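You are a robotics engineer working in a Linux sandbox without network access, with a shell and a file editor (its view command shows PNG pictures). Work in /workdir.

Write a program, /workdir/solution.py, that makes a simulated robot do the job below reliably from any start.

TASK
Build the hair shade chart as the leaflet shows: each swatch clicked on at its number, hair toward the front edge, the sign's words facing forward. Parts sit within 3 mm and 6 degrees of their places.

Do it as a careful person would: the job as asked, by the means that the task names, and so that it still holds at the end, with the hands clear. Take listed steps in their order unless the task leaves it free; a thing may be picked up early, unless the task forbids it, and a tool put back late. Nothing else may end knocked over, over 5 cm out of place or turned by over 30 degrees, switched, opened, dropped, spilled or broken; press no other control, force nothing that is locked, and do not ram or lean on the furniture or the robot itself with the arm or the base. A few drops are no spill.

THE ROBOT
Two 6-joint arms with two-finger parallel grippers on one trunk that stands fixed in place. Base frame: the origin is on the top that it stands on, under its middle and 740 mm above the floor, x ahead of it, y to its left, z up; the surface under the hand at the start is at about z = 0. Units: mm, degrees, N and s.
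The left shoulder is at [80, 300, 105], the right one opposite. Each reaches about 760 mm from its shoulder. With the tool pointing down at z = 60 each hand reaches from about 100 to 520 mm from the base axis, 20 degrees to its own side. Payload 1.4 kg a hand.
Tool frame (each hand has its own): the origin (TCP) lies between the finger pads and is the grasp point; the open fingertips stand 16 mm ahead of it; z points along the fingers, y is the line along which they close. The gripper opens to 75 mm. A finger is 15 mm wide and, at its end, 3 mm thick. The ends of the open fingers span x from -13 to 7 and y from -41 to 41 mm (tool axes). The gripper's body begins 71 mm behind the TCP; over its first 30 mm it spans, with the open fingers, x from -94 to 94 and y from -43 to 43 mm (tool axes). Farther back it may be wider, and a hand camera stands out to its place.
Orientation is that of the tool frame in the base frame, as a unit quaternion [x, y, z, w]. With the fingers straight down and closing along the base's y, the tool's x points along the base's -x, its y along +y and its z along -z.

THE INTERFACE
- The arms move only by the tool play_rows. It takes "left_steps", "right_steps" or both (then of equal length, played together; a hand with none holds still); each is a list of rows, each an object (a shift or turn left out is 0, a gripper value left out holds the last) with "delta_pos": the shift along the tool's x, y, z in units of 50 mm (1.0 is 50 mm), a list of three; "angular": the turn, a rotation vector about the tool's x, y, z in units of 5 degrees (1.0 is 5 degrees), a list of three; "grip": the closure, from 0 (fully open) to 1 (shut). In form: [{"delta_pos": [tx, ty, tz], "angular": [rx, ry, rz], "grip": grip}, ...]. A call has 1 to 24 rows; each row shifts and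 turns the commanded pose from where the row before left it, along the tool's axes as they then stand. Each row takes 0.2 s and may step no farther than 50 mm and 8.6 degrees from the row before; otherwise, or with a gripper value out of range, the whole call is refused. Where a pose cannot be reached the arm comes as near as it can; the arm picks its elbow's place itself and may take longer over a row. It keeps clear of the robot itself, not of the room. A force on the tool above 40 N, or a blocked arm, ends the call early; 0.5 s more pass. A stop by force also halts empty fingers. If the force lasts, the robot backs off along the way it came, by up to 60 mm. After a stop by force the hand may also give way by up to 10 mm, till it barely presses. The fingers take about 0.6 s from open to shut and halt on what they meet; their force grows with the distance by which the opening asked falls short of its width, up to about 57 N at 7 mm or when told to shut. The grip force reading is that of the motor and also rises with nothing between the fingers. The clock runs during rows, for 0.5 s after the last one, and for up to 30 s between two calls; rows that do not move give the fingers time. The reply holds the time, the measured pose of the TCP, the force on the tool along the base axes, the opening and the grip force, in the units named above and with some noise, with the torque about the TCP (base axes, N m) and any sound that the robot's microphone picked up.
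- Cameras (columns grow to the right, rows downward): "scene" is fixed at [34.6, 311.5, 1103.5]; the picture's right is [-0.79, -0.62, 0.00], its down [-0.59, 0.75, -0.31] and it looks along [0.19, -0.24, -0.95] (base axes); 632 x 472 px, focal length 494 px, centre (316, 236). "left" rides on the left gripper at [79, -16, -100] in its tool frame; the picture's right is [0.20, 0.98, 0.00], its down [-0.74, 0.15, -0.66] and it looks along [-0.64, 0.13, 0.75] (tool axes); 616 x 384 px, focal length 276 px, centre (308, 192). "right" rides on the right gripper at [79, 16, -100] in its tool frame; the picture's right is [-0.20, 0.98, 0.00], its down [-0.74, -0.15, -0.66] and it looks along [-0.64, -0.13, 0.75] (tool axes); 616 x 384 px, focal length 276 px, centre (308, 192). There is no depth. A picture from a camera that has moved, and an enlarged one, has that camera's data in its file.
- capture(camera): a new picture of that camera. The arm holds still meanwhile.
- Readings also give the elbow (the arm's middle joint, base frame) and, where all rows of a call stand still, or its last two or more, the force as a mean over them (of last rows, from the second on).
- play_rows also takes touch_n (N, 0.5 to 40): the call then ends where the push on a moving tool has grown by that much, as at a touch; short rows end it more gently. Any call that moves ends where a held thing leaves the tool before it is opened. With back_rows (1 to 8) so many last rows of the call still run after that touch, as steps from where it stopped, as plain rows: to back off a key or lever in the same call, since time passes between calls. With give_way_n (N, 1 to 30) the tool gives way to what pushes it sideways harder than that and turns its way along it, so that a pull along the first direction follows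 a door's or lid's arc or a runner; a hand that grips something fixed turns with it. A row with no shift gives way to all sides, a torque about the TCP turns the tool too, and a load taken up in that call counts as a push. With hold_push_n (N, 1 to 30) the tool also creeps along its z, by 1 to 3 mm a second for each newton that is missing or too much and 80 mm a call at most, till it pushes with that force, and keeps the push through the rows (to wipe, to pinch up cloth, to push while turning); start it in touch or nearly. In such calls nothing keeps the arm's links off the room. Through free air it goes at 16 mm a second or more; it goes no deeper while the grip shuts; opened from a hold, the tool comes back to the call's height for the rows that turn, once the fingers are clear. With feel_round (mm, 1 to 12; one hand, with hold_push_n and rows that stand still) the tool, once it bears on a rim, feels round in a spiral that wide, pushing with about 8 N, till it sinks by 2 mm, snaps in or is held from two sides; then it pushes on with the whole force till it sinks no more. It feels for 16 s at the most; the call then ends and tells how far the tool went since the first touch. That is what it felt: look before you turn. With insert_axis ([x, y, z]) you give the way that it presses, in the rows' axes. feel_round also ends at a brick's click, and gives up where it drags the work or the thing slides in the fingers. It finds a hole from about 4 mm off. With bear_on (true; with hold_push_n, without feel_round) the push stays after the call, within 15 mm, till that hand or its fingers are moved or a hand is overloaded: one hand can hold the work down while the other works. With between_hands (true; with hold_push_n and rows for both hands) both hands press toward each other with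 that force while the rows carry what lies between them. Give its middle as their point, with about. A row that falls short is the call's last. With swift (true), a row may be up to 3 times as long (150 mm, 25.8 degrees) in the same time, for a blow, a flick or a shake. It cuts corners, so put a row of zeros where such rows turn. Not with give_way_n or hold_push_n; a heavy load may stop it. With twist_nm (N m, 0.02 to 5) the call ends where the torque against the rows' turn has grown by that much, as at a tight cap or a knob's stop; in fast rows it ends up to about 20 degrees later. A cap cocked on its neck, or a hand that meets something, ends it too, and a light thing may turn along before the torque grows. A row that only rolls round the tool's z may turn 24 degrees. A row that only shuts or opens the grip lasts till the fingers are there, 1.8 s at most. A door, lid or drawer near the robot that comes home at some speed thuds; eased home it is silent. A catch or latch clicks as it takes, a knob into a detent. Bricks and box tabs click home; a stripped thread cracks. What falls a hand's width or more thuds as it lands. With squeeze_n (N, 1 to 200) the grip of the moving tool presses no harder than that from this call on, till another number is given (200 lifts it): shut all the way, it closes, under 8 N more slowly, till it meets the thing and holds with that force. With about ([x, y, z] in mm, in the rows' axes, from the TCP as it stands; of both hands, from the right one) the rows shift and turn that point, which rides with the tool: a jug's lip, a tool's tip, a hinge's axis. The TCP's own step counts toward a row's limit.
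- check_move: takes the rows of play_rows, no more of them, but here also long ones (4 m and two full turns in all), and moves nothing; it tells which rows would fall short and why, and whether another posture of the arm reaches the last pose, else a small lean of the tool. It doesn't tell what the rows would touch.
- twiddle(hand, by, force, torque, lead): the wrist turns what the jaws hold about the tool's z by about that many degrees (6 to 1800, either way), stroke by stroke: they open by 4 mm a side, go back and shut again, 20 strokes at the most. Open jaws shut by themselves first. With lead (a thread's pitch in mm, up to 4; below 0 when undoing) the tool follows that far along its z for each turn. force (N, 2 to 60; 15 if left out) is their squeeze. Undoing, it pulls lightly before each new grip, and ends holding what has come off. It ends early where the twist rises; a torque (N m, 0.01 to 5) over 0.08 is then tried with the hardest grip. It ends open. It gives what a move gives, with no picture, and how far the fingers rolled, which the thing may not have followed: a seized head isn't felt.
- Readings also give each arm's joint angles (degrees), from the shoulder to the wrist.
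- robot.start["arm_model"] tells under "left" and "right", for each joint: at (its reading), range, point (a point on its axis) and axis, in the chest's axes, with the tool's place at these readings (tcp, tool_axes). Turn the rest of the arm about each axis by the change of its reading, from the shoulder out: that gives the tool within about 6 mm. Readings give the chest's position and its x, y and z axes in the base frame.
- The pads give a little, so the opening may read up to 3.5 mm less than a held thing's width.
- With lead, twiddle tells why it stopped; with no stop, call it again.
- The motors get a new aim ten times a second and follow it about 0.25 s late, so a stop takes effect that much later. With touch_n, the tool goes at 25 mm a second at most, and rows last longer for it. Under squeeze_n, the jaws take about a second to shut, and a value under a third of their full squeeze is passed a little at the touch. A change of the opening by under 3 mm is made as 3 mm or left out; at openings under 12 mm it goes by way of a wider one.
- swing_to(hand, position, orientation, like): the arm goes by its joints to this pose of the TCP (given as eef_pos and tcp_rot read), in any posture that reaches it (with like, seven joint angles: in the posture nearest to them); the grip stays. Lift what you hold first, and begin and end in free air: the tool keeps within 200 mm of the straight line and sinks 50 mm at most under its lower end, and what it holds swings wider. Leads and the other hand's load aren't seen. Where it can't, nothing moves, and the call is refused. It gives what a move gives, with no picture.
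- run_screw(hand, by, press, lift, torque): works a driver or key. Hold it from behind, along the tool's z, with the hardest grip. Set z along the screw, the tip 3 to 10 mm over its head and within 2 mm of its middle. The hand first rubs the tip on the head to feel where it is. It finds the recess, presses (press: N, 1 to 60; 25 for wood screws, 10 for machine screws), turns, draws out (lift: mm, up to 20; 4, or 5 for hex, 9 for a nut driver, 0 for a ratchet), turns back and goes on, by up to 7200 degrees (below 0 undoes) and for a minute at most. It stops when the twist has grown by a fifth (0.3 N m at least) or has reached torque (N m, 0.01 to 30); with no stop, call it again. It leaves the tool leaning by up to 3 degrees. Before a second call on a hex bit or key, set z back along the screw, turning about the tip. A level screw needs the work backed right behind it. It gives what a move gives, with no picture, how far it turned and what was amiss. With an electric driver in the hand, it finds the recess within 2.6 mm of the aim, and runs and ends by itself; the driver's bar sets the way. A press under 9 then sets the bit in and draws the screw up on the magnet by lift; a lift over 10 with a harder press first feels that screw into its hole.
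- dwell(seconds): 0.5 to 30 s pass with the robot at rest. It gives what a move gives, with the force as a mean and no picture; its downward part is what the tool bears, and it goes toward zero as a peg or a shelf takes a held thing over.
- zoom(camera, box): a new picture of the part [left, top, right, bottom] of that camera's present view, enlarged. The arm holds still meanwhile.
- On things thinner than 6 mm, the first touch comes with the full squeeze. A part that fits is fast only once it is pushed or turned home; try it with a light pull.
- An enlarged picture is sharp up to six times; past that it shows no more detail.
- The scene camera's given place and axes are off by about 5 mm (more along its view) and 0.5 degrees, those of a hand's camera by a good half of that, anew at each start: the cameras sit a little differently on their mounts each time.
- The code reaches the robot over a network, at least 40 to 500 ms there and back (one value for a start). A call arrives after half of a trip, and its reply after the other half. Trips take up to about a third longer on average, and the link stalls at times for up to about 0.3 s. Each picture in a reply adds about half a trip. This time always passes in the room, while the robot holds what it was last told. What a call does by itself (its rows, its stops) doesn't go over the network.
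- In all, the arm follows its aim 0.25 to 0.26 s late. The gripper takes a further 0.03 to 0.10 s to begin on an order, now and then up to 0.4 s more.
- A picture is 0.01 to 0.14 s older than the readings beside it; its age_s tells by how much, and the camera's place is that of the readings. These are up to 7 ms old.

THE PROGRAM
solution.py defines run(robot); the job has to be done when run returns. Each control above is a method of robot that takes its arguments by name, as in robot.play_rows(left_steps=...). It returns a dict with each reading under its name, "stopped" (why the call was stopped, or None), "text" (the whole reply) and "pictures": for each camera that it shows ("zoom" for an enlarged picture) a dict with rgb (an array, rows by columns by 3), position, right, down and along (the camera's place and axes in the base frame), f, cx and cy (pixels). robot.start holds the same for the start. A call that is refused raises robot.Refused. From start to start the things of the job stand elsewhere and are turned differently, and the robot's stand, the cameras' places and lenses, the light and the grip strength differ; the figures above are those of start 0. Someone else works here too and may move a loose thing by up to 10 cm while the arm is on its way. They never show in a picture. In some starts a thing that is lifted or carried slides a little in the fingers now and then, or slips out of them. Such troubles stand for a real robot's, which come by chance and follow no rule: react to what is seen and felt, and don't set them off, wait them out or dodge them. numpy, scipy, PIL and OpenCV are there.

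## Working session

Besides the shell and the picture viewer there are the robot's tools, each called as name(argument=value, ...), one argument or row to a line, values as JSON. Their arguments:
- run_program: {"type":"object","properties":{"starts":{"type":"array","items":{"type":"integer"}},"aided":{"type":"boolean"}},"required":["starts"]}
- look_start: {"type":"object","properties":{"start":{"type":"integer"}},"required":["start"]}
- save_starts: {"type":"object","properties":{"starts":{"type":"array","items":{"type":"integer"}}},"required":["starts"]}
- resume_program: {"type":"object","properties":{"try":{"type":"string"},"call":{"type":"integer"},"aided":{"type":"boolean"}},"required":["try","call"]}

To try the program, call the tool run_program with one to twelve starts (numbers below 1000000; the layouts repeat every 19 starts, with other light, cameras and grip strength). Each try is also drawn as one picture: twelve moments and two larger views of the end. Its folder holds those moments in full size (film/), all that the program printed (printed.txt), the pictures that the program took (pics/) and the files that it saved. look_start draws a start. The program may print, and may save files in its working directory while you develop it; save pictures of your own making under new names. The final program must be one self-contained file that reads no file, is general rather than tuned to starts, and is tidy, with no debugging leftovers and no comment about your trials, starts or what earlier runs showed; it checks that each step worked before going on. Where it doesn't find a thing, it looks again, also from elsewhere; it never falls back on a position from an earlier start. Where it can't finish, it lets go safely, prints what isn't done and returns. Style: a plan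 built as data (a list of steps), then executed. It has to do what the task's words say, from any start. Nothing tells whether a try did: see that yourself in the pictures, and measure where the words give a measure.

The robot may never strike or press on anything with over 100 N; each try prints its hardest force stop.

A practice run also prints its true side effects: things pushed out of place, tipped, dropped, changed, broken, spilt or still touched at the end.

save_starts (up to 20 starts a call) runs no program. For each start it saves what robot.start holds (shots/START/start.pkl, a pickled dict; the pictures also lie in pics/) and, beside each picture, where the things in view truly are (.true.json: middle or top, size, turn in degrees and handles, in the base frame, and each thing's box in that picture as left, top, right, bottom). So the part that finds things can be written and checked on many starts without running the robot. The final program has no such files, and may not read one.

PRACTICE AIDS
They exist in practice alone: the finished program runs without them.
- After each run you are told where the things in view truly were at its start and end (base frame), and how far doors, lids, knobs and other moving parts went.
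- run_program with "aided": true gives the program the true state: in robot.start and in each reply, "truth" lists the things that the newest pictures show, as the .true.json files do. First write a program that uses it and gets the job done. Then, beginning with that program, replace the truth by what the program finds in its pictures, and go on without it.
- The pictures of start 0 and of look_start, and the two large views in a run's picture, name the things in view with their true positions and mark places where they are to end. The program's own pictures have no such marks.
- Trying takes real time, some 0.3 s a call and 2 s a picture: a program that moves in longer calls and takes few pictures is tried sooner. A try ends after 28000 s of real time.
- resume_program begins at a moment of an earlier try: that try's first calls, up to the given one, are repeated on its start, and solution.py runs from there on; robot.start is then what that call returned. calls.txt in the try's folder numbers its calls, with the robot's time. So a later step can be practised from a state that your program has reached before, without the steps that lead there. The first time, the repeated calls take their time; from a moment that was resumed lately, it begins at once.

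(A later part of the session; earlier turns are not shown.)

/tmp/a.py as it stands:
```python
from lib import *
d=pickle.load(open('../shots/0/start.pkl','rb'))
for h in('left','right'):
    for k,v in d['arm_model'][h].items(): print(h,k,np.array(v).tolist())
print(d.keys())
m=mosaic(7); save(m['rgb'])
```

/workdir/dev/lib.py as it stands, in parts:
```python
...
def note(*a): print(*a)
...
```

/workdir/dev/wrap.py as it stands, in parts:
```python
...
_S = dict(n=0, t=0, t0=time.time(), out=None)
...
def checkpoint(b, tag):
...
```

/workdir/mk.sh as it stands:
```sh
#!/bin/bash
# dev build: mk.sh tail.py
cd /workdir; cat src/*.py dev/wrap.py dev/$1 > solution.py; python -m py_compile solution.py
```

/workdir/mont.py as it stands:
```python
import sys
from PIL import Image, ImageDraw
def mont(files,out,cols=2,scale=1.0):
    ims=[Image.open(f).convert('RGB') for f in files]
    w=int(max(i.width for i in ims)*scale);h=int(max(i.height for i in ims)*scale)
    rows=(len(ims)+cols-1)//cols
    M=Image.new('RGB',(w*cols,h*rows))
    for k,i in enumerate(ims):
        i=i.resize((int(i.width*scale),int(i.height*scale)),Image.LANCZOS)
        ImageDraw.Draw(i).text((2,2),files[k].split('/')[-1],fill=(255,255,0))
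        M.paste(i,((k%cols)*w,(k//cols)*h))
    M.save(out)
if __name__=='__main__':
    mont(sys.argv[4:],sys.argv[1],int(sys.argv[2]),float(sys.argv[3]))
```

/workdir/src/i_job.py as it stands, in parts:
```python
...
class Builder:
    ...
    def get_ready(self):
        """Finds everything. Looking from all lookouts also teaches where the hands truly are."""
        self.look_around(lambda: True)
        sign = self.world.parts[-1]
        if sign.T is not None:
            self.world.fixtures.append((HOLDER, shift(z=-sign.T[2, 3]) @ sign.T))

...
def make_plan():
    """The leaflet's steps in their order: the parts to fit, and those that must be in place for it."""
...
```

```bash
cd /workdir; cat dev/lib.py dev/a.py dev/ed.py dev/x2.py
```

```text
import glob, json, pickle, time, sys, os
for _f in sorted(glob.glob('/workdir/src/*.py')): exec(compile(open(_f).read(),_f,'exec'))
exec(open('/workdir/dev/wrap.py').read())
def note(*a): print(*a)
def snap(*a): pass
def called(*a): pass
def make_parts(): return [p for s in make_plan() for p in s.parts]
def record(*a): pass
def loadpic(f):
    f=f[:-4] if f.endswith('.png') else f
    p=json.load(open(f+'.json')); p={k:np.array(v) if isinstance(v,list) else v for k,v in p.items()}
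    p['rgb']=cv2.imread(f+'.png')[:,:,::-1].copy(); return p
def save(im,n='a'): cv2.imwrite(f'/workdir/v/{n}.png',np.ascontiguousarray(im[:,:,::-1]) if im.ndim==3 else im)
def tile(ims,cols):
    h=max(i.shape[0] for i in ims); w=max(i.shape[1] for i in ims)
    M=np.zeros((h*((len(ims)+cols-1)//cols),w*cols,3),np.uint8)
    for k,i in enumerate(ims): M[k//cols*h:k//cols*h+i.shape[0],k%cols*w:k%cols*w+i.shape[1]]=i if i.ndim==3 else i[...,None]
    return M
def draw(v,parts,blockers=(),s=1,im=None,col=(0,255,0),text=None):
    if im is None:
        im=v.rgb.copy(); im[v.covered>0]=im[v.covered>0]//2+np.array([40,0,0],np.uint8)
        im=cv2.resize(im,None,fx=s,fy=s,interpolation=cv2.INTER_CUBIC if s>1 else cv2.INTER_AREA)
    if parts:
        P,D=v.outline(parts,blockers); uv=v.project(P)
        for u in uv[v.shows(uv)]: cv2.circle(im,tuple(int(x) for x in np.rint(((u+.5)*s-.5)*16)),12,col,-1,cv2.LINE_AA,4)
    if text: cv2.putText(im,text,(3,12),0,.45,(255,255,0))
    return im
def rect(v,F,xr,yr,s):
    X,Y=np.meshgrid(np.arange(xr[1],xr[0],-1/s),np.arange(yr[1],yr[0],-1/s),indexing='ij')
    return v.colours(v.project(app(F,np.stack([X,Y,0*X],-1)))).astype(np.uint8)
def runpics(run):
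    """(call, name, kw, readings, picture file) for each picture of a run that saved log.pkl"""
    d=glob.glob(f'/workdir/runs/{run:03d}_*')[0]
    log=pickle.load(open(d+'/log.pkl','rb'))
    fs=sorted([f for f in glob.glob(d+'/pics/*.png') if not os.path.basename(f).startswith('000_')],key=lambda f:int(os.path.basename(f).split('_')[0]))
    out=[];last=None
    for n,name,kw,e in log:
        if 'left_eef_pos' in e: last=e
        if name in('capture','zoom') and len(out)<len(fs): out.append((n,name,kw,last,fs[len(out)]))
    return out,log
def readT(e,h): return pose(Rotation.from_quat(e[h+'_tcp_rot']).as_matrix(),e[h+'_eef_pos'])

def coverfingers(v,T,w):
    for s in(-1,1):
        P=np.array([(9,0,17),(-6,0,17),(9,4,17),(-6,4,17),(14,0,-65),(-65,0,-65),(18,26,-65),(-65,26,-65)],float)
        P[:,1]=s*(P[:,1]+w/2); v.cover(app(T,P),3*v.f/130)
    v.cover(app(T,grid([-94,5],[-60,60],[-66,-80])),5)
def mosaic(s):
    fs=sorted(glob.glob(f'/workdir/runs/006_start{s}/pics/*zoom.png'))
    return stitch(loadpic(sorted(glob.glob(f'/workdir/runs/006_start{s}/pics/*scene.png'))[-1]),[loadpic(f) for f in fs],3)
SV=[0,1,2,6,7,9,12,14,16,17]
def truth(s):
    T={}
    for cam in ['scene','left','right']:
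        for t in json.load(open(f'/workdir/shots/{s%19}/pics/000_{cam}.true.json'))['things']: T[(t['name'],tuple(t['centre']))]=t
    return list(T.values())
def calls(d):
    f=open(d+'/log.pkl','rb'); out=[]
    while True:
        try: out.append(pickle.load(f))
        except EOFError: return out
def pictures(d):
    fs=sorted([f for f in glob.glob(d+'/pics/*.png') if not os.path.basename(f).startswith('000_')],key=lambda f:int(os.path.basename(f).split('_')[0]))
    out=[];last=None
    for n,name,kw,e in calls(d):
        if 'left_eef_pos' in e: last=e
        if name in('capture','zoom') and len(out)<len(fs): out.append((n,kw['camera'],last,fs[len(out)]))
    return out
def rundir(r,s): return '/workdir/runs/%03d_start%d'%(r,s)
class Replay:
    class Refused(Exception): pass
    def __init__(s,d,start):
        s.log=iter(calls(d)); s.pics={n:f for n,c,e,f in pictures(d)}; s.start=pickle.load(open(f'/workdir/shots/{start}/start.pkl','rb')); s.n=0
    def __getattr__(s,name):
        def f(**kw):
            n,nm,k,e=next(s.log); s.n=n; assert nm==name,(n,nm,name)
            if n in s.pics: e=dict(e,pictures={'zoom' if nm=='zoom' else k['camera']:loadpic(s.pics[n])})
            return e
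        return f
def sights(r,s,kind=None,name=''):
    f=open(rundir(r,s)+'/sights.pkl','rb'); out=[]
    while True:
        try: x=pickle.load(f); out+=x if isinstance(x,list) else [x]
        except EOFError: break
    P={n:f for n,c,e,f in pictures(rundir(r,s))}
    for x in out: x['pic']=P[x['n']]; x['id']=(r,s,x['n'])
    return [x for x in out if kind in (None,x['kind']) and name in x['name']]
def sview(x):
    v=View(loadpic(x['pic'])); v.T=x['VT']; v.covered=cv2.imdecode(x['covered'],0); return v
def sworld(x):
    w=World(make_parts())
    for t in w.things: t.T,t.seated=x['world'][t.name]
    return w,[t for t in w.things if t.name==x['name']][0]
exec(open('lib.py').read())
def survey(d,lo,hi,b):
    P=[loadpic(f) for n,c,e,f in pictures(d) if lo<n<=hi and c=='scene']
    def sv():
        v=View(stitch(P[0],P[1:],3))
        if b.eyes.levelling is not None: v.T=b.eyes.levelling@v.T
        return v.around(grid(*TABLE.T,[0,80]))
    b.eyes.scene_view=sv; t=time.time(); b.eyes.survey(); print(time.time()-t)
d=rundir(10,2); b=Builder(Replay(d,2),make_parts()); survey(d,0,13,b)
def note(*a):
    if 'find' in a[0]: print(*a)
survey(d,359,372,restore(d,359))
d=rundir(10,9); b=restore(d,396); survey(d,396,409,b)
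note=print
for x in sights(10,9,'lying','right post')[:2]:
    b.eyes.world,t=sworld(x); b.eyes.examine(sview(x),t)
def sub(f,*pairs):
    p='/workdir/'+(f if '/' in f else 'src/'+f+'.py'); s=open(p).read()
    for a,b in zip(pairs[::2],pairs[1::2]):
        if isinstance(a,tuple):
            assert s.count(a[0])==1,(s.count(a[0]),a[0]); i=s.index(a[0]); j=s.index(a[1],i) if a[1] else len(s); s=s[:i]+b+s[j:]
        else:
            assert s.count(a)==1,(s.count(a),a); s=s.replace(a,b)
    open(p,'w').write(s)
def run(robot):
    _S['robot']=robot; _S['n']=120
    try:
        b=restore('/workdir/runs/008_start3',120); b.link.state=robot.start
        arm,R=b.arms; thing=arm.held; seat=b.world.seat(thing)
        for p in b.world.parts:
            if p.seated: p.T=b.world.seat(p)
        # swing test
        r=b.link.call('check_move',right_steps=[{'delta_pos':[0,0,-0.2]},{'delta_pos':[-30,0,0]}]); note(r['text'])
        R.play(R.paced([REST+(3,2,-2,3,3,3)],1)); R.aim=REST+R.droop
        T=R.chain.fk(R.aim)
        r=b.link.call('swing_to',hand='right',position=list(T[:3,3]),orientation=list(Rotation.from_matrix(T[:3,:3]).as_quat()),like=list(np.insert(R.aim,2,0)))
        note('swing',R.aim-R.q, r['text'][:80], r['text'][-200:])
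        R.play(R.shaken(REST)); note('shaken',R.aim-R.q)
        q=np.array([-80,20,60,70,90,60.]); R.play([*R.paced([q],1)]); note('far',R.aim-R.q); R.play(R.shaken(q)); note('far shaken',R.aim-R.q)
        def miss(): return to_twist(inv(seat) @ arm.tool @ arm.hold)
        def over(x,y,h): return seat @ shift(x,y,h) @ inv(arm.hold)
        b.travel(arm, over(0,0,19)); b.eyes.in_hand(b.eyes.look(arm,b.world.chart()),arm); note('miss',miss())
        for x,y in ((0,1.3),(0,-1.3),(0,2.2),(0,-2.2),(0,3.2),(-1.3,0),(-2.2,0),(-3.2,0),(0,0)):
            arm.settle(over(x,y,11),0.5); b.eyes.look(arm,b.world.chart()); note('TRY',x,y,miss())
            m=miss(); arm.glide(over(x,y,-1),0.1); note('  down',miss(),arm.reading('wrist_force'))
            if x or y: arm.glide(over(x,y,12),0.2)
        b.eyes.look(arm,b.world.chart()); note('  seen',miss())
        b.let_go(arm); b.eyes.lying(b.eyes.look(arm,b.world.chart()),thing); note('RESULT',to_twist(inv(seat)@thing.T))
        tip=lambda h: pose(over(0,0,0)[:3,:3],app(seat,(0,0,17+h)))@shift(-1,0,-16)
        arm.grip(0); arm.settle(tip(4),1,2); arm.glide(tip(-2),0.1); note('touch',to_twist(inv(tip(0))@arm.tool),arm.reading('wrist_force'),arm.width)
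        for force in (10,14,18,22,28):
            q=arm.angles(tip(-1))+arm.push(np.array([0,0,-force]),app(arm.tool,(1,0,16)))
            arm.play(arm.paced([q],0.3)); note('press',force,to_twist(inv(tip(0))@arm.tool),arm.reading('wrist_force'),arm.reading('wrist_torque'))
        snap('press',arm.view(),b.world.shapes())
        arm.play(arm.paced([arm.angles(tip(0)),arm.angles(tip(15))],0.3)); arm.grip(45)
        b.eyes.lying(b.eyes.look(arm,b.world.chart()),thing); note('RESULT',to_twist(inv(seat)@thing.T))
    except Exception: note(traceback.format_exc())
```

```bash
cd /workdir; cat > dev/x3.py <<'E'
def run(robot):
    _S['robot']=robot
    try:
        plan=make_plan(); b=Builder(robot,[p for s in plan for p in s.parts]); b.plan=plan
        b.get_ready(); checkpoint(b,'end')
    except Exception: note(traceback.format_exc())
    raise RuntimeError('survey only')
E
./mk.sh x3.py
```

```text
(no output)
```

save_starts(
  starts=[19,20,21,22,23,24,25,26,27,28,29,30,31,32,33,34,35,36,37],
)

```text
shots/19: start.pkl, pics/000_scene.true.json, pics/000_right.true.json, pics/000_left.true.json
shots/20: start.pkl, pics/000_scene.true.json, pics/000_right.true.json, pics/000_left.true.json
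shots/21: start.pkl, pics/000_scene.true.json, pics/000_right.true.json, pics/000_left.true.json
shots/22: start.pkl, pics/000_scene.true.json, pics/000_right.true.json, pics/000_left.true.json
shots/23: start.pkl, pics/000_scene.true.json, pics/000_right.true.json, pics/000_left.true.json
shots/24: start.pkl, pics/000_scene.true.json, pics/000_right.true.json, pics/000_left.true.json
shots/25: start.pkl, pics/000_scene.true.json, pics/000_right.true.json, pics/000_left.true.json
shots/26: start.pkl, pics/000_scene.true.json, pics/000_right.true.json, pics/000_left.true.json
shots/27: start.pkl, pics/000_scene.true.json, pics/000_right.true.json, pics/000_left.true.json
shots/28: start.pkl, pics/000_scene.true.json, pics/000_right.true.json, pics/000_left.true.json
shots/29: start.pkl, pics/000_scene.true.json, pics/000_right.true.json, pics/000_left.true.json
shots/30: start.pkl, pics/000_scene.true.json, pics/000_right.true.json, pics/000_left.true.json
shots/31: start.pkl, pics/000_scene.true.json, pics/000_right.true.json, pics/000_left.true.json
shots/32: start.pkl, pics/000_scene.true.json, pics/000_right.true.json, pics/000_left.true.json
shots/33: start.pkl, pics/000_scene.true.json, pics/000_right.true.json, pics/000_left.true.json
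shots/34: start.pkl, pics/000_scene.true.json, pics/000_right.true.json, pics/000_left.true.json
shots/35: start.pkl, pics/000_scene.true.json, pics/000_right.true.json, pics/000_left.true.json
shots/36: start.pkl, pics/000_scene.true.json, pics/000_right.true.json, pics/000_left.true.json
shots/37: start.pkl, pics/000_scene.true.json, pics/000_right.true.json, pics/000_left.true.json
```

run_program(
  starts=[19,20,21,22,23,24,25,26,27,28],
)

```text
start 19: the program crashed; ended at 72 s after 34 calls; force stops 0; side effects: none; picture: runs/012_start19/film.png
truly, at the start (base frame, mm): chart base middle [346.0, 61.0, 15.0], turned -88.0 degrees; sign post middle [451.0, -373.0, 41.0], turned 137.0 degrees; sign post middle [295.0, -406.0, 35.0], turned -128.0 degrees; chart sign middle [470.0, -240.0, 37.0], turned -90.0 degrees; fashion shade strip middle [338.0, 381.0, 16.0], turned -89.0 degrees; natural shade strip middle [230.0, 380.0, 16.0], turned -89.0 degrees; warm shade strip middle [516.0, 453.0, 15.0], turned 54.0 degrees; hair swatch middle [299.0, -291.0, 14.0], turned -90.0 degrees; hair swatch middle [385.0, -238.0, 14.0], turned -90.0 degrees; hair swatch middle [213.0, -185.0, 14.0], turned -90.0 degrees; hair swatch middle [299.0, -132.0, 14.0], turned -90.0 degrees; hair swatch middle [414.0, -130.0, 14.0], turned 31.0 degrees; hair swatch middle [213.0, -291.0, 14.0], turned -90.0 degrees; hair swatch middle [299.0, -185.0, 14.0], turned -90.0 degrees; hair swatch middle [299.0, -238.0, 14.0], turned -90.0 degrees; hair swatch middle [213.0, -238.0, 14.0], turned -90.0 degrees
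truly, at the end (base frame, mm): chart base middle [346.0, 61.0, 15.0], turned -88.0 degrees; sign post middle [451.0, -373.0, 41.0], turned 137.0 degrees; sign post middle [295.0, -406.0, 35.0], turned -128.0 degrees; chart sign middle [470.0, -240.0, 37.0], turned -90.0 degrees; fashion shade strip middle [338.0, 381.0, 16.0], turned -89.0 degrees; natural shade strip middle [230.0, 380.0, 16.0], turned -89.0 degrees; warm shade strip middle [516.0, 453.0, 15.0], turned 54.0 degrees; hair swatch middle [299.0, -291.0, 14.0], turned -90.0 degrees; hair swatch middle [385.0, -238.0, 14.0], turned -90.0 degrees; hair swatch middle [213.0, -185.0, 14.0], turned -90.0 degrees; hair swatch middle [299.0, -132.0, 14.0], turned -90.0 degrees; hair swatch middle [414.0, -130.0, 14.0], turned 31.0 degrees; hair swatch middle [213.0, -291.0, 14.0], turned -90.0 degrees; hair swatch middle [299.0, -185.0, 14.0], turned -90.0 degrees; hair swatch middle [299.0, -238.0, 14.0], turned -90.0 degrees; hair swatch middle [213.0, -238.0, 14.0], turned -90.0 degrees
Traceback (most recent call last):
  File "solution.py", line 1809, in run
    raise RuntimeError('survey only')
RuntimeError: survey only

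start 20: the program crashed; ended at 37 s after 15 calls; force stops 0; side effects: none; picture: runs/012_start20/film.png
truly, at the start (base frame, mm): chart base middle [339.0, 110.0, 15.0], turned -87.0 degrees; sign post middle [536.0, -249.0, 9.0], turned -89.0 degrees; sign post middle [435.0, -304.0, 41.0], turned 99.0 degrees; chart sign middle [466.0, -200.0, 37.0], turned -93.0 degrees; fashion shade strip middle [335.0, 430.0, 16.0], turned -90.0 degrees; natural shade strip middle [227.0, 430.0, 16.0], turned -90.0 degrees; warm shade strip middle [485.0, 483.0, 17.0], turned -101.0 degrees; hair swatch middle [292.0, -241.0, 14.0], turned -93.0 degrees; hair swatch middle [381.0, -193.0, 14.0], turned -93.0 degrees; hair swatch middle [212.0, -130.0, 14.0], turned -93.0 degrees; hair swatch middle [301.0, -82.0, 14.0], turned -93.0 degrees; hair swatch middle [387.0, -87.0, 14.0], turned -93.0 degrees; hair swatch middle [206.0, -235.0, 14.0], turned -93.0 degrees; hair swatch middle [298.0, -135.0, 14.0], turned -93.0 degrees; hair swatch middle [295.0, -188.0, 14.0], turned -93.0 degrees; hair swatch middle [209.0, -183.0, 14.0], turned -93.0 degrees
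truly, at the end (base frame, mm): chart base middle [339.0, 110.0, 15.0], turned -87.0 degrees; sign post middle [536.0, -249.0, 9.0], turned -89.0 degrees; sign post middle [435.0, -304.0, 41.0], turned 99.0 degrees; chart sign middle [466.0, -200.0, 37.0], turned -93.0 degrees; fashion shade strip middle [335.0, 430.0, 16.0], turned -90.0 degrees; natural shade strip middle [227.0, 430.0, 16.0], turned -90.0 degrees; warm shade strip middle [485.0, 483.0, 17.0], turned -101.0 degrees; hair swatch middle [292.0, -241.0, 14.0], turned -93.0 degrees; hair swatch middle [381.0, -193.0, 14.0], turned -93.0 degrees; hair swatch middle [212.0, -130.0, 14.0], turned -93.0 degrees; hair swatch middle [301.0, -82.0, 14.0], turned -93.0 degrees; hair swatch middle [387.0, -87.0, 14.0], turned -93.0 degrees; hair swatch middle [206.0, -235.0, 14.0], turned -93.0 degrees; hair swatch middle [298.0, -135.0, 14.0], turned -93.0 degrees; hair swatch middle [295.0, -188.0, 14.0], turned -93.0 degrees; hair swatch middle [209.0, -183.0, 14.0], turned -93.0 degrees
Traceback (most recent call last):
  File "solution.py", line 1809, in run
    raise RuntimeError('survey only')
RuntimeError: survey only

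start 21: the program crashed; ended at 96 s after 34 calls; force stops 0; side effects: none; picture: runs/012_start21/film.png
truly, at the start (base frame, mm): chart base middle [330.0, 70.0, 15.0], turned -90.0 degrees; sign post middle [539.0, -335.0, 9.0], turned -57.0 degrees; sign post middle [330.0, -373.0, 41.0], turned 97.0 degrees; chart sign middle [470.0, -240.0, 37.0], turned -90.0 degrees; fashion shade strip middle [332.0, 336.0, 16.0], turned 95.0 degrees; natural shade strip middle [227.0, 380.0, 16.0], turned -90.0 degrees; warm shade strip middle [443.0, 380.0, 16.0], turned -90.0 degrees; hair swatch middle [299.0, -291.0, 14.0], turned -90.0 degrees; hair swatch middle [385.0, -238.0, 14.0], turned -90.0 degrees; hair swatch middle [213.0, -185.0, 14.0], turned -90.0 degrees; hair swatch middle [299.0, -132.0, 14.0], turned -90.0 degrees; hair swatch middle [385.0, -132.0, 14.0], turned -90.0 degrees; hair swatch middle [213.0, -291.0, 14.0], turned -90.0 degrees; hair swatch middle [299.0, -185.0, 14.0], turned -90.0 degrees; hair swatch middle [299.0, -238.0, 14.0], turned -90.0 degrees; hair swatch middle [213.0, -238.0, 14.0], turned -90.0 degrees
truly, at the end (base frame, mm): chart base middle [330.0, 70.0, 15.0], turned -90.0 degrees; sign post middle [539.0, -335.0, 9.0], turned -57.0 degrees; sign post middle [330.0, -373.0, 41.0], turned 97.0 degrees; chart sign middle [470.0, -240.0, 37.0], turned -90.0 degrees; fashion shade strip middle [332.0, 336.0, 16.0], turned 95.0 degrees; natural shade strip middle [227.0, 380.0, 16.0], turned -90.0 degrees; warm shade strip middle [443.0, 380.0, 16.0], turned -90.0 degrees; hair swatch middle [299.0, -291.0, 14.0], turned -90.0 degrees; hair swatch middle [385.0, -238.0, 14.0], turned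 -90.0 degrees; hair swatch middle [213.0, -185.0, 14.0], turned -90.0 degrees; hair swatch middle [299.0, -132.0, 14.0], turned -90.0 degrees; hair swatch middle [385.0, -132.0, 14.0], turned -90.0 degrees; hair swatch middle [213.0, -291.0, 14.0], turned -90.0 degrees; hair swatch middle [299.0, -185.0, 14.0], turned -90.0 degrees; hair swatch middle [299.0, -238.0, 14.0], turned -90.0 degrees; hair swatch middle [213.0, -238.0, 14.0], turned -90.0 degrees
Traceback (most recent call last):
  File "solution.py", line 1809, in run
    raise RuntimeError('survey only')
RuntimeError: survey only

start 22: the program did not end by itself; ended at 17 s after 17 calls; force stops 0; side effects: none; picture: runs/012_start22/film.png
truly, at the start (base frame, mm): chart base middle [341.0, 93.0, 15.0], turned -91.0 degrees; sign post middle [378.0, -404.0, 35.0], turned 65.0 degrees; sign post middle [431.0, -414.0, 35.0], turned 96.0 degrees; chart sign middle [470.0, -240.0, 37.0], turned -90.0 degrees; fashion shade strip middle [335.0, 380.0, 16.0], turned -90.0 degrees; natural shade strip middle [227.0, 380.0, 16.0], turned -90.0 degrees; warm shade strip middle [517.0, 445.0, 15.0], turned 120.0 degrees; hair swatch middle [299.0, -291.0, 14.0], turned -90.0 degrees; hair swatch middle [385.0, -238.0, 14.0], turned -90.0 degrees; hair swatch middle [213.0, -185.0, 14.0], turned -90.0 degrees; hair swatch middle [299.0, -132.0, 14.0], turned -90.0 degrees; hair swatch middle [385.0, -132.0, 14.0], turned -90.0 degrees; hair swatch middle [213.0, -291.0, 14.0], turned -90.0 degrees; hair swatch middle [299.0, -185.0, 14.0], turned -90.0 degrees; hair swatch middle [299.0, -238.0, 14.0], turned -90.0 degrees; hair swatch middle [213.0, -238.0, 14.0], turned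 -90.0 degrees
truly, at the end (base frame, mm): chart base middle [341.0, 93.0, 15.0], turned -91.0 degrees; sign post middle [378.0, -404.0, 35.0], turned 65.0 degrees; sign post middle [431.0, -414.0, 35.0], turned 96.0 degrees; chart sign middle [470.0, -240.0, 37.0], turned -90.0 degrees; fashion shade strip middle [335.0, 380.0, 16.0], turned -90.0 degrees; natural shade strip middle [227.0, 380.0, 16.0], turned -90.0 degrees; warm shade strip middle [517.0, 445.0, 15.0], turned 120.0 degrees; hair swatch middle [299.0, -291.0, 14.0], turned -90.0 degrees; hair swatch middle [385.0, -238.0, 14.0], turned -90.0 degrees; hair swatch middle [213.0, -185.0, 14.0], turned -90.0 degrees; hair swatch middle [299.0, -132.0, 14.0], turned -90.0 degrees; hair swatch middle [385.0, -132.0, 14.0], turned -90.0 degrees; hair swatch middle [213.0, -291.0, 14.0], turned -90.0 degrees; hair swatch middle [299.0, -185.0, 14.0], turned -90.0 degrees; hair swatch middle [299.0, -238.0, 14.0], turned -90.0 degrees; hair swatch middle [213.0, -238.0, 14.0], turned -90.0 degrees

start 23: the program crashed; ended at 29 s after 17 calls; force stops 0; side effects: none; picture: runs/012_start23/film.png
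truly, at the start (base frame, mm): chart base middle [345.0, 85.0, 15.0], turned -94.0 degrees; sign post middle [439.0, -223.0, 41.0], turned 103.0 degrees; sign post middle [331.0, -359.0, 41.0], turned 45.0 degrees; chart sign middle [470.0, -240.0, 37.0], turned -90.0 degrees; fashion shade strip middle [335.0, 380.0, 16.0], turned -90.0 degrees; natural shade strip middle [227.0, 380.0, 16.0], turned -90.0 degrees; warm shade strip middle [443.0, 380.0, 16.0], turned -90.0 degrees; hair swatch middle [299.0, -291.0, 14.0], turned -90.0 degrees; hair swatch middle [385.0, -238.0, 14.0], turned -90.0 degrees; hair swatch middle [213.0, -185.0, 14.0], turned -90.0 degrees; hair swatch middle [299.0, -132.0, 14.0], turned -90.0 degrees; hair swatch middle [385.0, -132.0, 14.0], turned -90.0 degrees; hair swatch middle [213.0, -291.0, 14.0], turned -90.0 degrees; hair swatch middle [303.0, -196.0, 14.0], turned 96.0 degrees; hair swatch middle [299.0, -238.0, 14.0], turned -90.0 degrees; hair swatch middle [213.0, -238.0, 14.0], turned -90.0 degrees
truly, at the end (base frame, mm): chart base middle [345.0, 85.0, 15.0], turned -94.0 degrees; sign post middle [439.0, -223.0, 41.0], turned 103.0 degrees; sign post middle [331.0, -359.0, 41.0], turned 45.0 degrees; chart sign middle [470.0, -240.0, 37.0], turned -90.0 degrees; fashion shade strip middle [335.0, 380.0, 16.0], turned -90.0 degrees; natural shade strip middle [227.0, 380.0, 16.0], turned -90.0 degrees; warm shade strip middle [443.0, 380.0, 16.0], turned -90.0 degrees; hair swatch middle [299.0, -291.0, 14.0], turned -90.0 degrees; hair swatch middle [385.0, -238.0, 14.0], turned -90.0 degrees; hair swatch middle [213.0, -185.0, 14.0], turned -90.0 degrees; hair swatch middle [299.0, -132.0, 14.0], turned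 -90.0 degrees; hair swatch middle [213.0, -291.0, 14.0], turned -90.0 degrees; hair swatch middle [303.0, -196.0, 14.0], turned 96.0 degrees; hair swatch middle [299.0, -238.0, 14.0], turned -90.0 degrees; hair swatch middle [213.0, -238.0, 14.0], turned -90.0 degrees; hair swatch middle [385.0, -291.0, 14.0], turned -90.0 degrees
Traceback (most recent call last):
  File "solution.py", line 1809, in run
    raise RuntimeError('survey only')
RuntimeError: survey only

start 24: the program crashed; ended at 104 s after 33 calls; force stops 0; side effects: none; picture: runs/012_start24/film.png
truly, at the start (base frame, mm): chart base middle [341.0, 60.0, 15.0], turned -91.0 degrees; sign post middle [439.0, -156.0, 41.0], turned 57.0 degrees; sign post middle [437.0, -364.0, 41.0], turned 176.0 degrees; chart sign middle [470.0, -240.0, 37.0], turned -90.0 degrees; fashion shade strip middle [339.0, 383.0, 16.0], turned -91.0 degrees; natural shade strip middle [231.0, 386.0, 16.0], turned -91.0 degrees; warm shade strip middle [447.0, 461.0, 16.0], turned 95.0 degrees; hair swatch middle [299.0, -291.0, 14.0], turned -90.0 degrees; hair swatch middle [385.0, -238.0, 14.0], turned -90.0 degrees; hair swatch middle [213.0, -185.0, 14.0], turned -90.0 degrees; hair swatch middle [299.0, -132.0, 14.0], turned -90.0 degrees; hair swatch middle [385.0, -132.0, 14.0], turned -90.0 degrees; hair swatch middle [213.0, -291.0, 14.0], turned -90.0 degrees; hair swatch middle [299.0, -185.0, 14.0], turned -90.0 degrees; hair swatch middle [299.0, -238.0, 14.0], turned -90.0 degrees; hair swatch middle [213.0, -238.0, 14.0], turned -90.0 degrees
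truly, at the end (base frame, mm): chart base middle [341.0, 60.0, 15.0], turned -91.0 degrees; sign post middle [439.0, -156.0, 41.0], turned 57.0 degrees; sign post middle [437.0, -364.0, 41.0], turned 176.0 degrees; chart sign middle [470.0, -240.0, 37.0], turned -90.0 degrees; fashion shade strip middle [339.0, 383.0, 16.0], turned -91.0 degrees; natural shade strip middle [231.0, 386.0, 16.0], turned -91.0 degrees; warm shade strip middle [447.0, 461.0, 16.0], turned 95.0 degrees; hair swatch middle [299.0, -291.0, 14.0], turned -90.0 degrees; hair swatch middle [385.0, -238.0, 14.0], turned -90.0 degrees; hair swatch middle [213.0, -185.0, 14.0], turned -90.0 degrees; hair swatch middle [299.0, -132.0, 14.0], turned -90.0 degrees; hair swatch middle [385.0, -132.0, 14.0], turned -90.0 degrees; hair swatch middle [213.0, -291.0, 14.0], turned -90.0 degrees; hair swatch middle [299.0, -185.0, 14.0], turned -90.0 degrees; hair swatch middle [299.0, -238.0, 14.0], turned -90.0 degrees; hair swatch middle [213.0, -238.0, 14.0], turned -90.0 degrees
Traceback (most recent call last):
  File "solution.py", line 1809, in run
    raise RuntimeError('survey only')
RuntimeError: survey only

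start 25: the program crashed; ended at 100 s after 33 calls; force stops 0; side effects: none; picture: runs/012_start25/film.png
truly, at the start (base frame, mm): chart base middle [343.0, 55.0, 15.0], turned -88.0 degrees; sign post middle [445.0, -198.0, 41.0], turned -20.0 degrees; sign post middle [297.0, -335.0, 41.0], turned -43.0 degrees; chart sign middle [475.0, -243.0, 37.0], turned -89.0 degrees; fashion shade strip middle [337.0, 391.0, 16.0], turned -89.0 degrees; natural shade strip middle [229.0, 389.0, 16.0], turned -89.0 degrees; warm shade strip middle [486.0, 462.0, 17.0], turned -78.0 degrees; hair swatch middle [305.0, -298.0, 14.0], turned -89.0 degrees; hair swatch middle [390.0, -243.0, 14.0], turned -89.0 degrees; hair swatch middle [217.0, -194.0, 14.0], turned -89.0 degrees; hair swatch middle [301.0, -139.0, 14.0], turned -89.0 degrees; hair swatch middle [387.0, -137.0, 14.0], turned -89.0 degrees; hair swatch middle [219.0, -300.0, 14.0], turned -89.0 degrees; hair swatch middle [303.0, -192.0, 14.0], turned -89.0 degrees; hair swatch middle [304.0, -245.0, 14.0], turned -89.0 degrees; hair swatch middle [218.0, -247.0, 14.0], turned -89.0 degrees
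truly, at the end (base frame, mm): chart base middle [343.0, 55.0, 15.0], turned -88.0 degrees; sign post middle [445.0, -198.0, 41.0], turned -20.0 degrees; sign post middle [297.0, -335.0, 41.0], turned -43.0 degrees; chart sign middle [475.0, -243.0, 37.0], turned -89.0 degrees; fashion shade strip middle [337.0, 391.0, 16.0], turned -89.0 degrees; natural shade strip middle [229.0, 389.0, 16.0], turned -89.0 degrees; warm shade strip middle [486.0, 462.0, 17.0], turned -78.0 degrees; hair swatch middle [305.0, -298.0, 14.0], turned -89.0 degrees; hair swatch middle [390.0, -243.0, 14.0], turned -89.0 degrees; hair swatch middle [217.0, -194.0, 14.0], turned -89.0 degrees; hair swatch middle [301.0, -139.0, 14.0], turned -89.0 degrees; hair swatch middle [387.0, -137.0, 14.0], turned -89.0 degrees; hair swatch middle [219.0, -300.0, 14.0], turned -89.0 degrees; hair swatch middle [303.0, -192.0, 14.0], turned -89.0 degrees; hair swatch middle [304.0, -245.0, 14.0], turned -89.0 degrees; hair swatch middle [218.0, -247.0, 14.0], turned -89.0 degrees
Traceback (most recent call last):
  File "solution.py", line 1809, in run
    raise RuntimeError('survey only')
RuntimeError: survey only

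start 26: the program crashed; ended at 94 s after 33 calls; force stops 0; side effects: none; picture: runs/012_start26/film.png
truly, at the start (base frame, mm): chart base middle [348.0, 92.0, 15.0], turned -91.0 degrees; sign post middle [331.0, -414.0, 9.0], turned -77.0 degrees; sign post middle [314.0, -337.0, 41.0], turned 12.0 degrees; chart sign middle [470.0, -240.0, 37.0], turned -90.0 degrees; fashion shade strip middle [335.0, 380.0, 16.0], turned -90.0 degrees; natural shade strip middle [227.0, 380.0, 16.0], turned -90.0 degrees; warm shade strip middle [443.0, 380.0, 16.0], turned -90.0 degrees; hair swatch middle [299.0, -291.0, 14.0], turned -90.0 degrees; hair swatch middle [385.0, -238.0, 14.0], turned -90.0 degrees; hair swatch middle [213.0, -185.0, 14.0], turned -90.0 degrees; hair swatch middle [299.0, -132.0, 14.0], turned -90.0 degrees; hair swatch middle [379.0, -129.0, 14.0], turned -2.0 degrees; hair swatch middle [221.0, -302.0, 14.0], turned 12.0 degrees; hair swatch middle [299.0, -185.0, 14.0], turned -90.0 degrees; hair swatch middle [287.0, -230.0, 14.0], turned -104.0 degrees; hair swatch middle [213.0, -238.0, 14.0], turned -90.0 degrees
truly, at the end (base frame, mm): chart base middle [348.0, 92.0, 15.0], turned -91.0 degrees; sign post middle [331.0, -414.0, 9.0], turned -77.0 degrees; sign post middle [314.0, -337.0, 41.0], turned 12.0 degrees; chart sign middle [470.0, -240.0, 37.0], turned -90.0 degrees; fashion shade strip middle [335.0, 380.0, 16.0], turned -90.0 degrees; natural shade strip middle [227.0, 380.0, 16.0], turned -90.0 degrees; warm shade strip middle [443.0, 380.0, 16.0], turned -90.0 degrees; hair swatch middle [299.0, -291.0, 14.0], turned -90.0 degrees; hair swatch middle [385.0, -238.0, 14.0], turned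 -90.0 degrees; hair swatch middle [213.0, -185.0, 14.0], turned -90.0 degrees; hair swatch middle [299.0, -132.0, 14.0], turned -90.0 degrees; hair swatch middle [379.0, -129.0, 14.0], turned -2.0 degrees; hair swatch middle [221.0, -302.0, 14.0], turned 12.0 degrees; hair swatch middle [299.0, -185.0, 14.0], turned -90.0 degrees; hair swatch middle [287.0, -230.0, 14.0], turned -104.0 degrees; hair swatch middle [213.0, -238.0, 14.0], turned -90.0 degrees
Traceback (most recent call last):
  File "solution.py", line 1809, in run
    raise RuntimeError('survey only')
RuntimeError: survey only

start 27: the program crashed; ended at 92 s after 32 calls; force stops 0; side effects: none; picture: runs/012_start27/film.png
truly, at the start (base frame, mm): chart base middle [347.0, 56.0, 15.0], turned -93.0 degrees; sign post middle [466.0, -410.0, 9.0], turned -90.0 degrees; sign post middle [250.0, -406.0, 35.0], turned 131.0 degrees; chart sign middle [470.0, -240.0, 37.0], turned -90.0 degrees; fashion shade strip middle [335.0, 380.0, 16.0], turned -90.0 degrees; natural shade strip middle [227.0, 380.0, 16.0], turned -90.0 degrees; warm shade strip middle [443.0, 380.0, 16.0], turned -90.0 degrees; hair swatch middle [299.0, -291.0, 14.0], turned -90.0 degrees; hair swatch middle [385.0, -238.0, 14.0], turned -90.0 degrees; hair swatch middle [385.0, -132.0, 14.0], turned -90.0 degrees; hair swatch middle [213.0, -291.0, 14.0], turned -90.0 degrees; hair swatch middle [299.0, -185.0, 14.0], turned -90.0 degrees; hair swatch middle [299.0, -238.0, 14.0], turned -90.0 degrees; hair swatch middle [213.0, -238.0, 14.0], turned -90.0 degrees; hair swatch middle [402.0, -294.0, 14.0], turned 53.0 degrees; hair swatch middle [213.0, -132.0, 14.0], turned -90.0 degrees
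truly, at the end (base frame, mm): chart base middle [347.0, 56.0, 15.0], turned -93.0 degrees; sign post middle [466.0, -410.0, 9.0], turned -90.0 degrees; sign post middle [250.0, -406.0, 35.0], turned 131.0 degrees; chart sign middle [470.0, -240.0, 37.0], turned -90.0 degrees; fashion shade strip middle [335.0, 380.0, 16.0], turned -90.0 degrees; natural shade strip middle [227.0, 380.0, 16.0], turned -90.0 degrees; warm shade strip middle [443.0, 380.0, 16.0], turned -90.0 degrees; hair swatch middle [299.0, -291.0, 14.0], turned -90.0 degrees; hair swatch middle [385.0, -238.0, 14.0], turned -90.0 degrees; hair swatch middle [213.0, -185.0, 14.0], turned -90.0 degrees; hair swatch middle [299.0, -132.0, 14.0], turned -90.0 degrees; hair swatch middle [385.0, -132.0, 14.0], turned -90.0 degrees; hair swatch middle [213.0, -291.0, 14.0], turned -90.0 degrees; hair swatch middle [299.0, -185.0, 14.0], turned -90.0 degrees; hair swatch middle [299.0, -238.0, 14.0], turned -90.0 degrees; hair swatch middle [213.0, -238.0, 14.0], turned -90.0 degrees
Traceback (most recent call last):
  File "solution.py", line 1809, in run
    raise RuntimeError('survey only')
RuntimeError: survey only

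start 28: the program did not end by itself; ended at 17 s after 16 calls; force stops 0; side effects: none; picture: runs/012_start28/film.png
truly, at the start (base frame, mm): chart base middle [295.0, 102.0, 15.0], turned -91.0 degrees; sign post middle [392.0, -221.0, 41.0], turned 139.0 degrees; sign post middle [172.0, -356.0, 35.0], turned -62.0 degrees; chart sign middle [420.0, -190.0, 37.0], turned -90.0 degrees; fashion shade strip middle [285.0, 430.0, 16.0], turned -90.0 degrees; natural shade strip middle [177.0, 430.0, 16.0], turned -90.0 degrees; warm shade strip middle [393.0, 430.0, 16.0], turned -90.0 degrees; hair swatch middle [240.0, -263.0, 14.0], turned -44.0 degrees; hair swatch middle [335.0, -188.0, 14.0], turned -90.0 degrees; hair swatch middle [163.0, -135.0, 14.0], turned -90.0 degrees; hair swatch middle [249.0, -82.0, 14.0], turned -90.0 degrees; hair swatch middle [343.0, -83.0, 14.0], turned -127.0 degrees; hair swatch middle [166.0, -242.0, 14.0], turned 67.0 degrees; hair swatch middle [249.0, -135.0, 14.0], turned -90.0 degrees; hair swatch middle [249.0, -188.0, 14.0], turned -90.0 degrees; hair swatch middle [163.0, -188.0, 14.0], turned -90.0 degrees
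truly, at the end (base frame, mm): chart base middle [295.0, 102.0, 15.0], turned -91.0 degrees; sign post middle [392.0, -221.0, 41.0], turned 139.0 degrees; sign post middle [172.0, -356.0, 35.0], turned -62.0 degrees; chart sign middle [420.0, -190.0, 37.0], turned -90.0 degrees; fashion shade strip middle [285.0, 430.0, 16.0], turned -90.0 degrees; natural shade strip middle [177.0, 430.0, 16.0], turned -90.0 degrees; warm shade strip middle [393.0, 430.0, 16.0], turned -90.0 degrees; hair swatch middle [240.0, -263.0, 14.0], turned -44.0 degrees; hair swatch middle [335.0, -188.0, 14.0], turned -90.0 degrees; hair swatch middle [163.0, -135.0, 14.0], turned -90.0 degrees; hair swatch middle [249.0, -82.0, 14.0], turned -90.0 degrees; hair swatch middle [343.0, -83.0, 14.0], turned -127.0 degrees; hair swatch middle [166.0, -242.0, 14.0], turned 67.0 degrees; hair swatch middle [249.0, -135.0, 14.0], turned -90.0 degrees; hair swatch middle [249.0, -188.0, 14.0], turned -90.0 degrees; hair swatch middle [163.0, -188.0, 14.0], turned -90.0 degrees
```

```bash
cd /workdir; free -m; for s in 20 22 23 28; do echo == $s; tail -12 runs/012_start$s/out.txt | cut -c1-200; tail -3 runs/012_start$s/printed.txt; done; dmesg 2>/dev/null | tail -5; grep -h CHECKP runs/012_*/out.txt
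```

```text
               total        used        free      shared  buff/cache   available
Mem:            3984         385        3455          13         365        3599
Swap:              0           0           0
== 20
    self.look_around(lambda: True)
    ~~~~~~~~~~~~~~~~^^^^^^^^^^^^^^
  File "solution.py", line 1528, in look_around
    self.survey()
    ~~~~~~~~~~~^^
  File "solution.py", line 1519, in survey
    self.eyes.survey()
    ~~~~~~~~~~~~~~~~^^
  File "solution.py", line 1371, in survey
    raise Setback("the base is not to be seen")
<run_path>.Setback: the base is not to be seen

  File "solution.py", line 1809, in run
    raise RuntimeError('survey only')
RuntimeError: survey only
== 22
17 15   find base [337.44 84.25 0. ] -1 0 [0.89 0.53 0. ]
17 15   find left tray [332.31 370.43 0. ] 0 0 [0.59 0.6 0. ]
17 15   find right tray [ 330.32 -247.36 0. ] 0 0 [0.62 0.54 0. ]
17 15   find leaflet [515.2 38.91 4.5 ] 1 60 [0.31 0.66 0. ]
17 15   find natural strip [224.41 372.21 5.9 ] 0 0 [0.82 0.71 0. ]
17 15   find warm strip [514.03 436.04 4.61] -150 3 [0.93 0.87 0. ]
17 15   find fashion strip [332.35 371.78 6. ] 0 0 [0.93 0.76 0. ]
== 23
    self.look_around(lambda: True)
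    ~~~~~~~~~~~~~~~~^^^^^^^^^^^^^^
  File "solution.py", line 1528, in look_around
    self.survey()
    ~~~~~~~~~~~^^
  File "solution.py", line 1519, in survey
    self.eyes.survey()
    ~~~~~~~~~~~~~~~~^^
  File "solution.py", line 1371, in survey
    raise Setback("the base is not to be seen")
<run_path>.Setback: the base is not to be seen

  File "solution.py", line 1809, in run
    raise RuntimeError('survey only')
RuntimeError: survey only
== 28
16 15   find leaflet [472.62 119.39 4.5 ] 1 60 [0.35 0.52 0. ]
16 15   find natural strip [180.34 430.42 5.9 ] 0 0 [0.82 0.73 0. ]
16 15   find warm strip [396.47 429.65 6. ] 0 0 [0.93 0.78 0. ]
16 15   find fashion strip [288.44 430.01 6. ] 0 0 [0.93 0.75 0. ]
16 15   find swatch 1.0 [ 255.38 -249.19 6. ] 46 0 [0.74 0.85 0.62]
16 15   find swatch 4.0 [ 356.45 -189.04 5.9 ] 0 0 [0.77 0.86 0.66]
16 15   find swatch 7.0 [ 184.38 -135.49 6. ] 0 0 [0.82 0.85 0.67]
16 15   find swatch 10.0 [270.61 -82.6 6. ] 0 0 [0.8 0.93 0.67]
16 15   find swatch 5.6 [360.69 -95.62 6. ] -37 0 [0.85 0.89 0.62]
16 15   find swatch 6.4 [ 148.71 -234.79 6. ] 158 0 [0.79 0.88 0.42]
16 15   find swatch 8.3 [ 270.48 -135.74 6. ] 0 0 [0.81 0.88 0.66]
16 15   find swatch 9.5 [ 270.32 -188.86 6. ] 0 0 [0.82 0.88 0.66]
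34 71 == CHECKPOINT end real 969 cpu 94
34 95 == CHECKPOINT end real 986 cpu 97
33 103 == CHECKPOINT end real 985 cpu 95
33 100 == CHECKPOINT end real 983 cpu 94
33 93 == CHECKPOINT end real 980 cpu 94
32 91 == CHECKPOINT end real 1047 cpu 141
```

```bash
cd /workdir; for s in 19 20 21 22 23 24 25 26 27 28; do echo == $s; grep -E "find (base|left tray|right tray|leaflet)" runs/012_start$s/out.txt | cut -c7-200;  done; python mont.py v/a.png 4 0.72 $(for s in 19 20 21 22 23 24 25 27; do ls runs/012_start$s/pics/*scene.png | tail -1; done)
```

```text
== 19
  find base [342.71 68.63 -0. ] 2 0 [0.89 0.58 0. ]
  find left tray [334.64 391.12 0. ] 1 0 [0.58 0.56 0. ]
  find right tray [ 331.94 -232.99 0. ] 0 0 [0.63 0.56 0. ]
  find leaflet [525.32 59.8 4.5 ] 0 60 [0.29 0.7 0. ]
== 20
  find base [349.81 119.95 0. ] 3 0 [0.62 0.47 0. ]
== 21
  find base [329.81 66.59 -0. ] 0 0 [0.89 0.57 0. ]
  find left tray [333.52 377.77 0. ] 0 0 [0.54 0.58 0. ]
  find right tray [ 335.44 -242.31 0. ] 0 0 [0.61 0.52 0. ]
  find leaflet [533.94 48.64 4.5 ] 1 60 [0.3 0.68 0. ]
== 22
  find base [337.44 84.25 0. ] -1 0 [0.89 0.53 0. ]
  find left tray [332.31 370.43 0. ] 0 0 [0.59 0.6 0. ]
  find right tray [ 330.32 -247.36 0. ] 0 0 [0.62 0.54 0. ]
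  find leaflet [515.2 38.91 4.5 ] 1 60 [0.31 0.66 0. ]
== 23
  find base [341.54 71.54 0. ] -4 0 [0.62 0.39 0. ]
== 24
  find base [343.67 57.49 0. ] -1 0 [0.88 0.55 0. ]
  find left tray [342.1 379.88 0. ] -2 0 [0.59 0.52 0. ]
  find right tray [ 335.42 -240.91 -0. ] 0 0 [0.59 0.54 0. ]
  find leaflet [538.27 102.81 4.5 ] -2 60 [0.32 0.69 0. ]
== 25
  find base [330.3 54.16 -0. ] 2 0 [0.88 0.59 0. ]
  find left tray [324.03 389.68 0. ] 1 0 [0.49 0.54 0. ]
  find right tray [ 327.43 -245.73 0. ] 1 0 [0.57 0.52 0. ]
  find leaflet [513.51 15.72 4.5 ] -1 60 [0.28 0.62 0. ]
== 26
  find base [368.43 79.06 0. ] -1 0 [0.91 0.5 0. ]
  find left tray [358.96 368.02 -0. ] 0 0 [0.46 0.57 0. ]
  find right tray [ 356.83 -251.35 0. ] 0 0 [0.6 0.48 0. ]
  find leaflet [544.48 -42.48 4.5 ] 2 60 [0.29 0.71 0. ]
== 27
  find base [333.55 55.93 -0. ] -3 0 [0.65 0.53 0. ]
  find left tray [320.94 377.85 0. ] 0 0 [0.46 0.61 0. ]
  find right tray [ 324.04 -240.1 -0. ] 0 0 [0.56 0.57 0. ]
  find leaflet [521.8 68.42 4.5 ] -1 60 [0.3 0.65 0. ]
== 28
  find base [297.68 101.16 0. ] -1 0 [0.89 0.44 0. ]
  find left tray [288.06 428.47 0. ] 0 0 [0.51 0.56 0. ]
  find right tray [ 286.05 -189.25 -0. ] 0 0 [0.61 0.54 0. ]
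  find leaflet [472.62 119.39 4.5 ] 1 60 [0.35 0.52 0. ]
```

View /workdir/v/a.png

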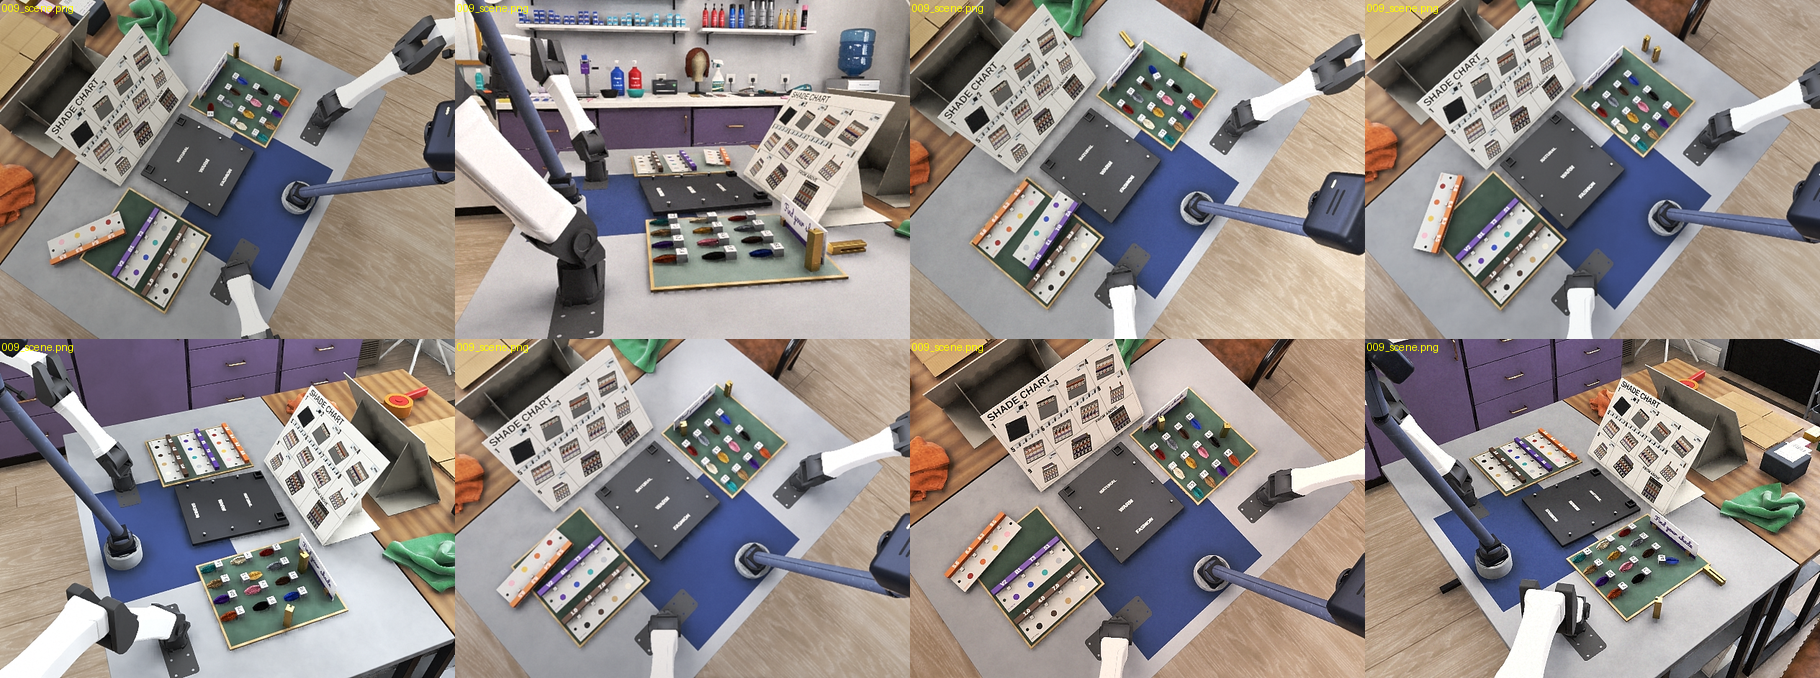

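save_starts(
  starts=[38,39,40,41,42,43,44,45,46,47,48,49,50,51,52,53,54,55,56,57],
)

```text
shots/38: start.pkl, pics/000_scene.true.json, pics/000_right.true.json, pics/000_left.true.json
shots/39: start.pkl, pics/000_scene.true.json, pics/000_right.true.json, pics/000_left.true.json
shots/40: start.pkl, pics/000_scene.true.json, pics/000_right.true.json, pics/000_left.true.json
shots/41: start.pkl, pics/000_scene.true.json, pics/000_right.true.json, pics/000_left.true.json
shots/42: start.pkl, pics/000_scene.true.json, pics/000_right.true.json, pics/000_left.true.json
shots/43: start.pkl, pics/000_scene.true.json, pics/000_right.true.json, pics/000_left.true.json
shots/44: start.pkl, pics/000_scene.true.json, pics/000_right.true.json, pics/000_left.true.json
shots/45: start.pkl, pics/000_scene.true.json, pics/000_right.true.json, pics/000_left.true.json
shots/46: start.pkl, pics/000_scene.true.json, pics/000_right.true.json, pics/000_left.true.json
shots/47: start.pkl, pics/000_scene.true.json, pics/000_right.true.json, pics/000_left.true.json
shots/48: start.pkl, pics/000_scene.true.json, pics/000_right.true.json, pics/000_left.true.json
shots/49: start.pkl, pics/000_scene.true.json, pics/000_right.true.json, pics/000_left.true.json
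shots/50: start.pkl, pics/000_scene.true.json, pics/000_right.true.json, pics/000_left.true.json
shots/51: start.pkl, pics/000_scene.true.json, pics/000_right.true.json, pics/000_left.true.json
shots/52: start.pkl, pics/000_scene.true.json, pics/000_right.true.json, pics/000_left.true.json
shots/53: start.pkl, pics/000_scene.true.json, pics/000_right.true.json, pics/000_left.true.json
shots/54: start.pkl, pics/000_scene.true.json, pics/000_right.true.json, pics/000_left.true.json
shots/55: start.pkl, pics/000_scene.true.json, pics/000_right.true.json, pics/000_left.true.json
shots/56: start.pkl, pics/000_scene.true.json, pics/000_right.true.json, pics/000_left.true.json
shots/57: start.pkl, pics/000_scene.true.json, pics/000_right.true.json, pics/000_left.true.json
```

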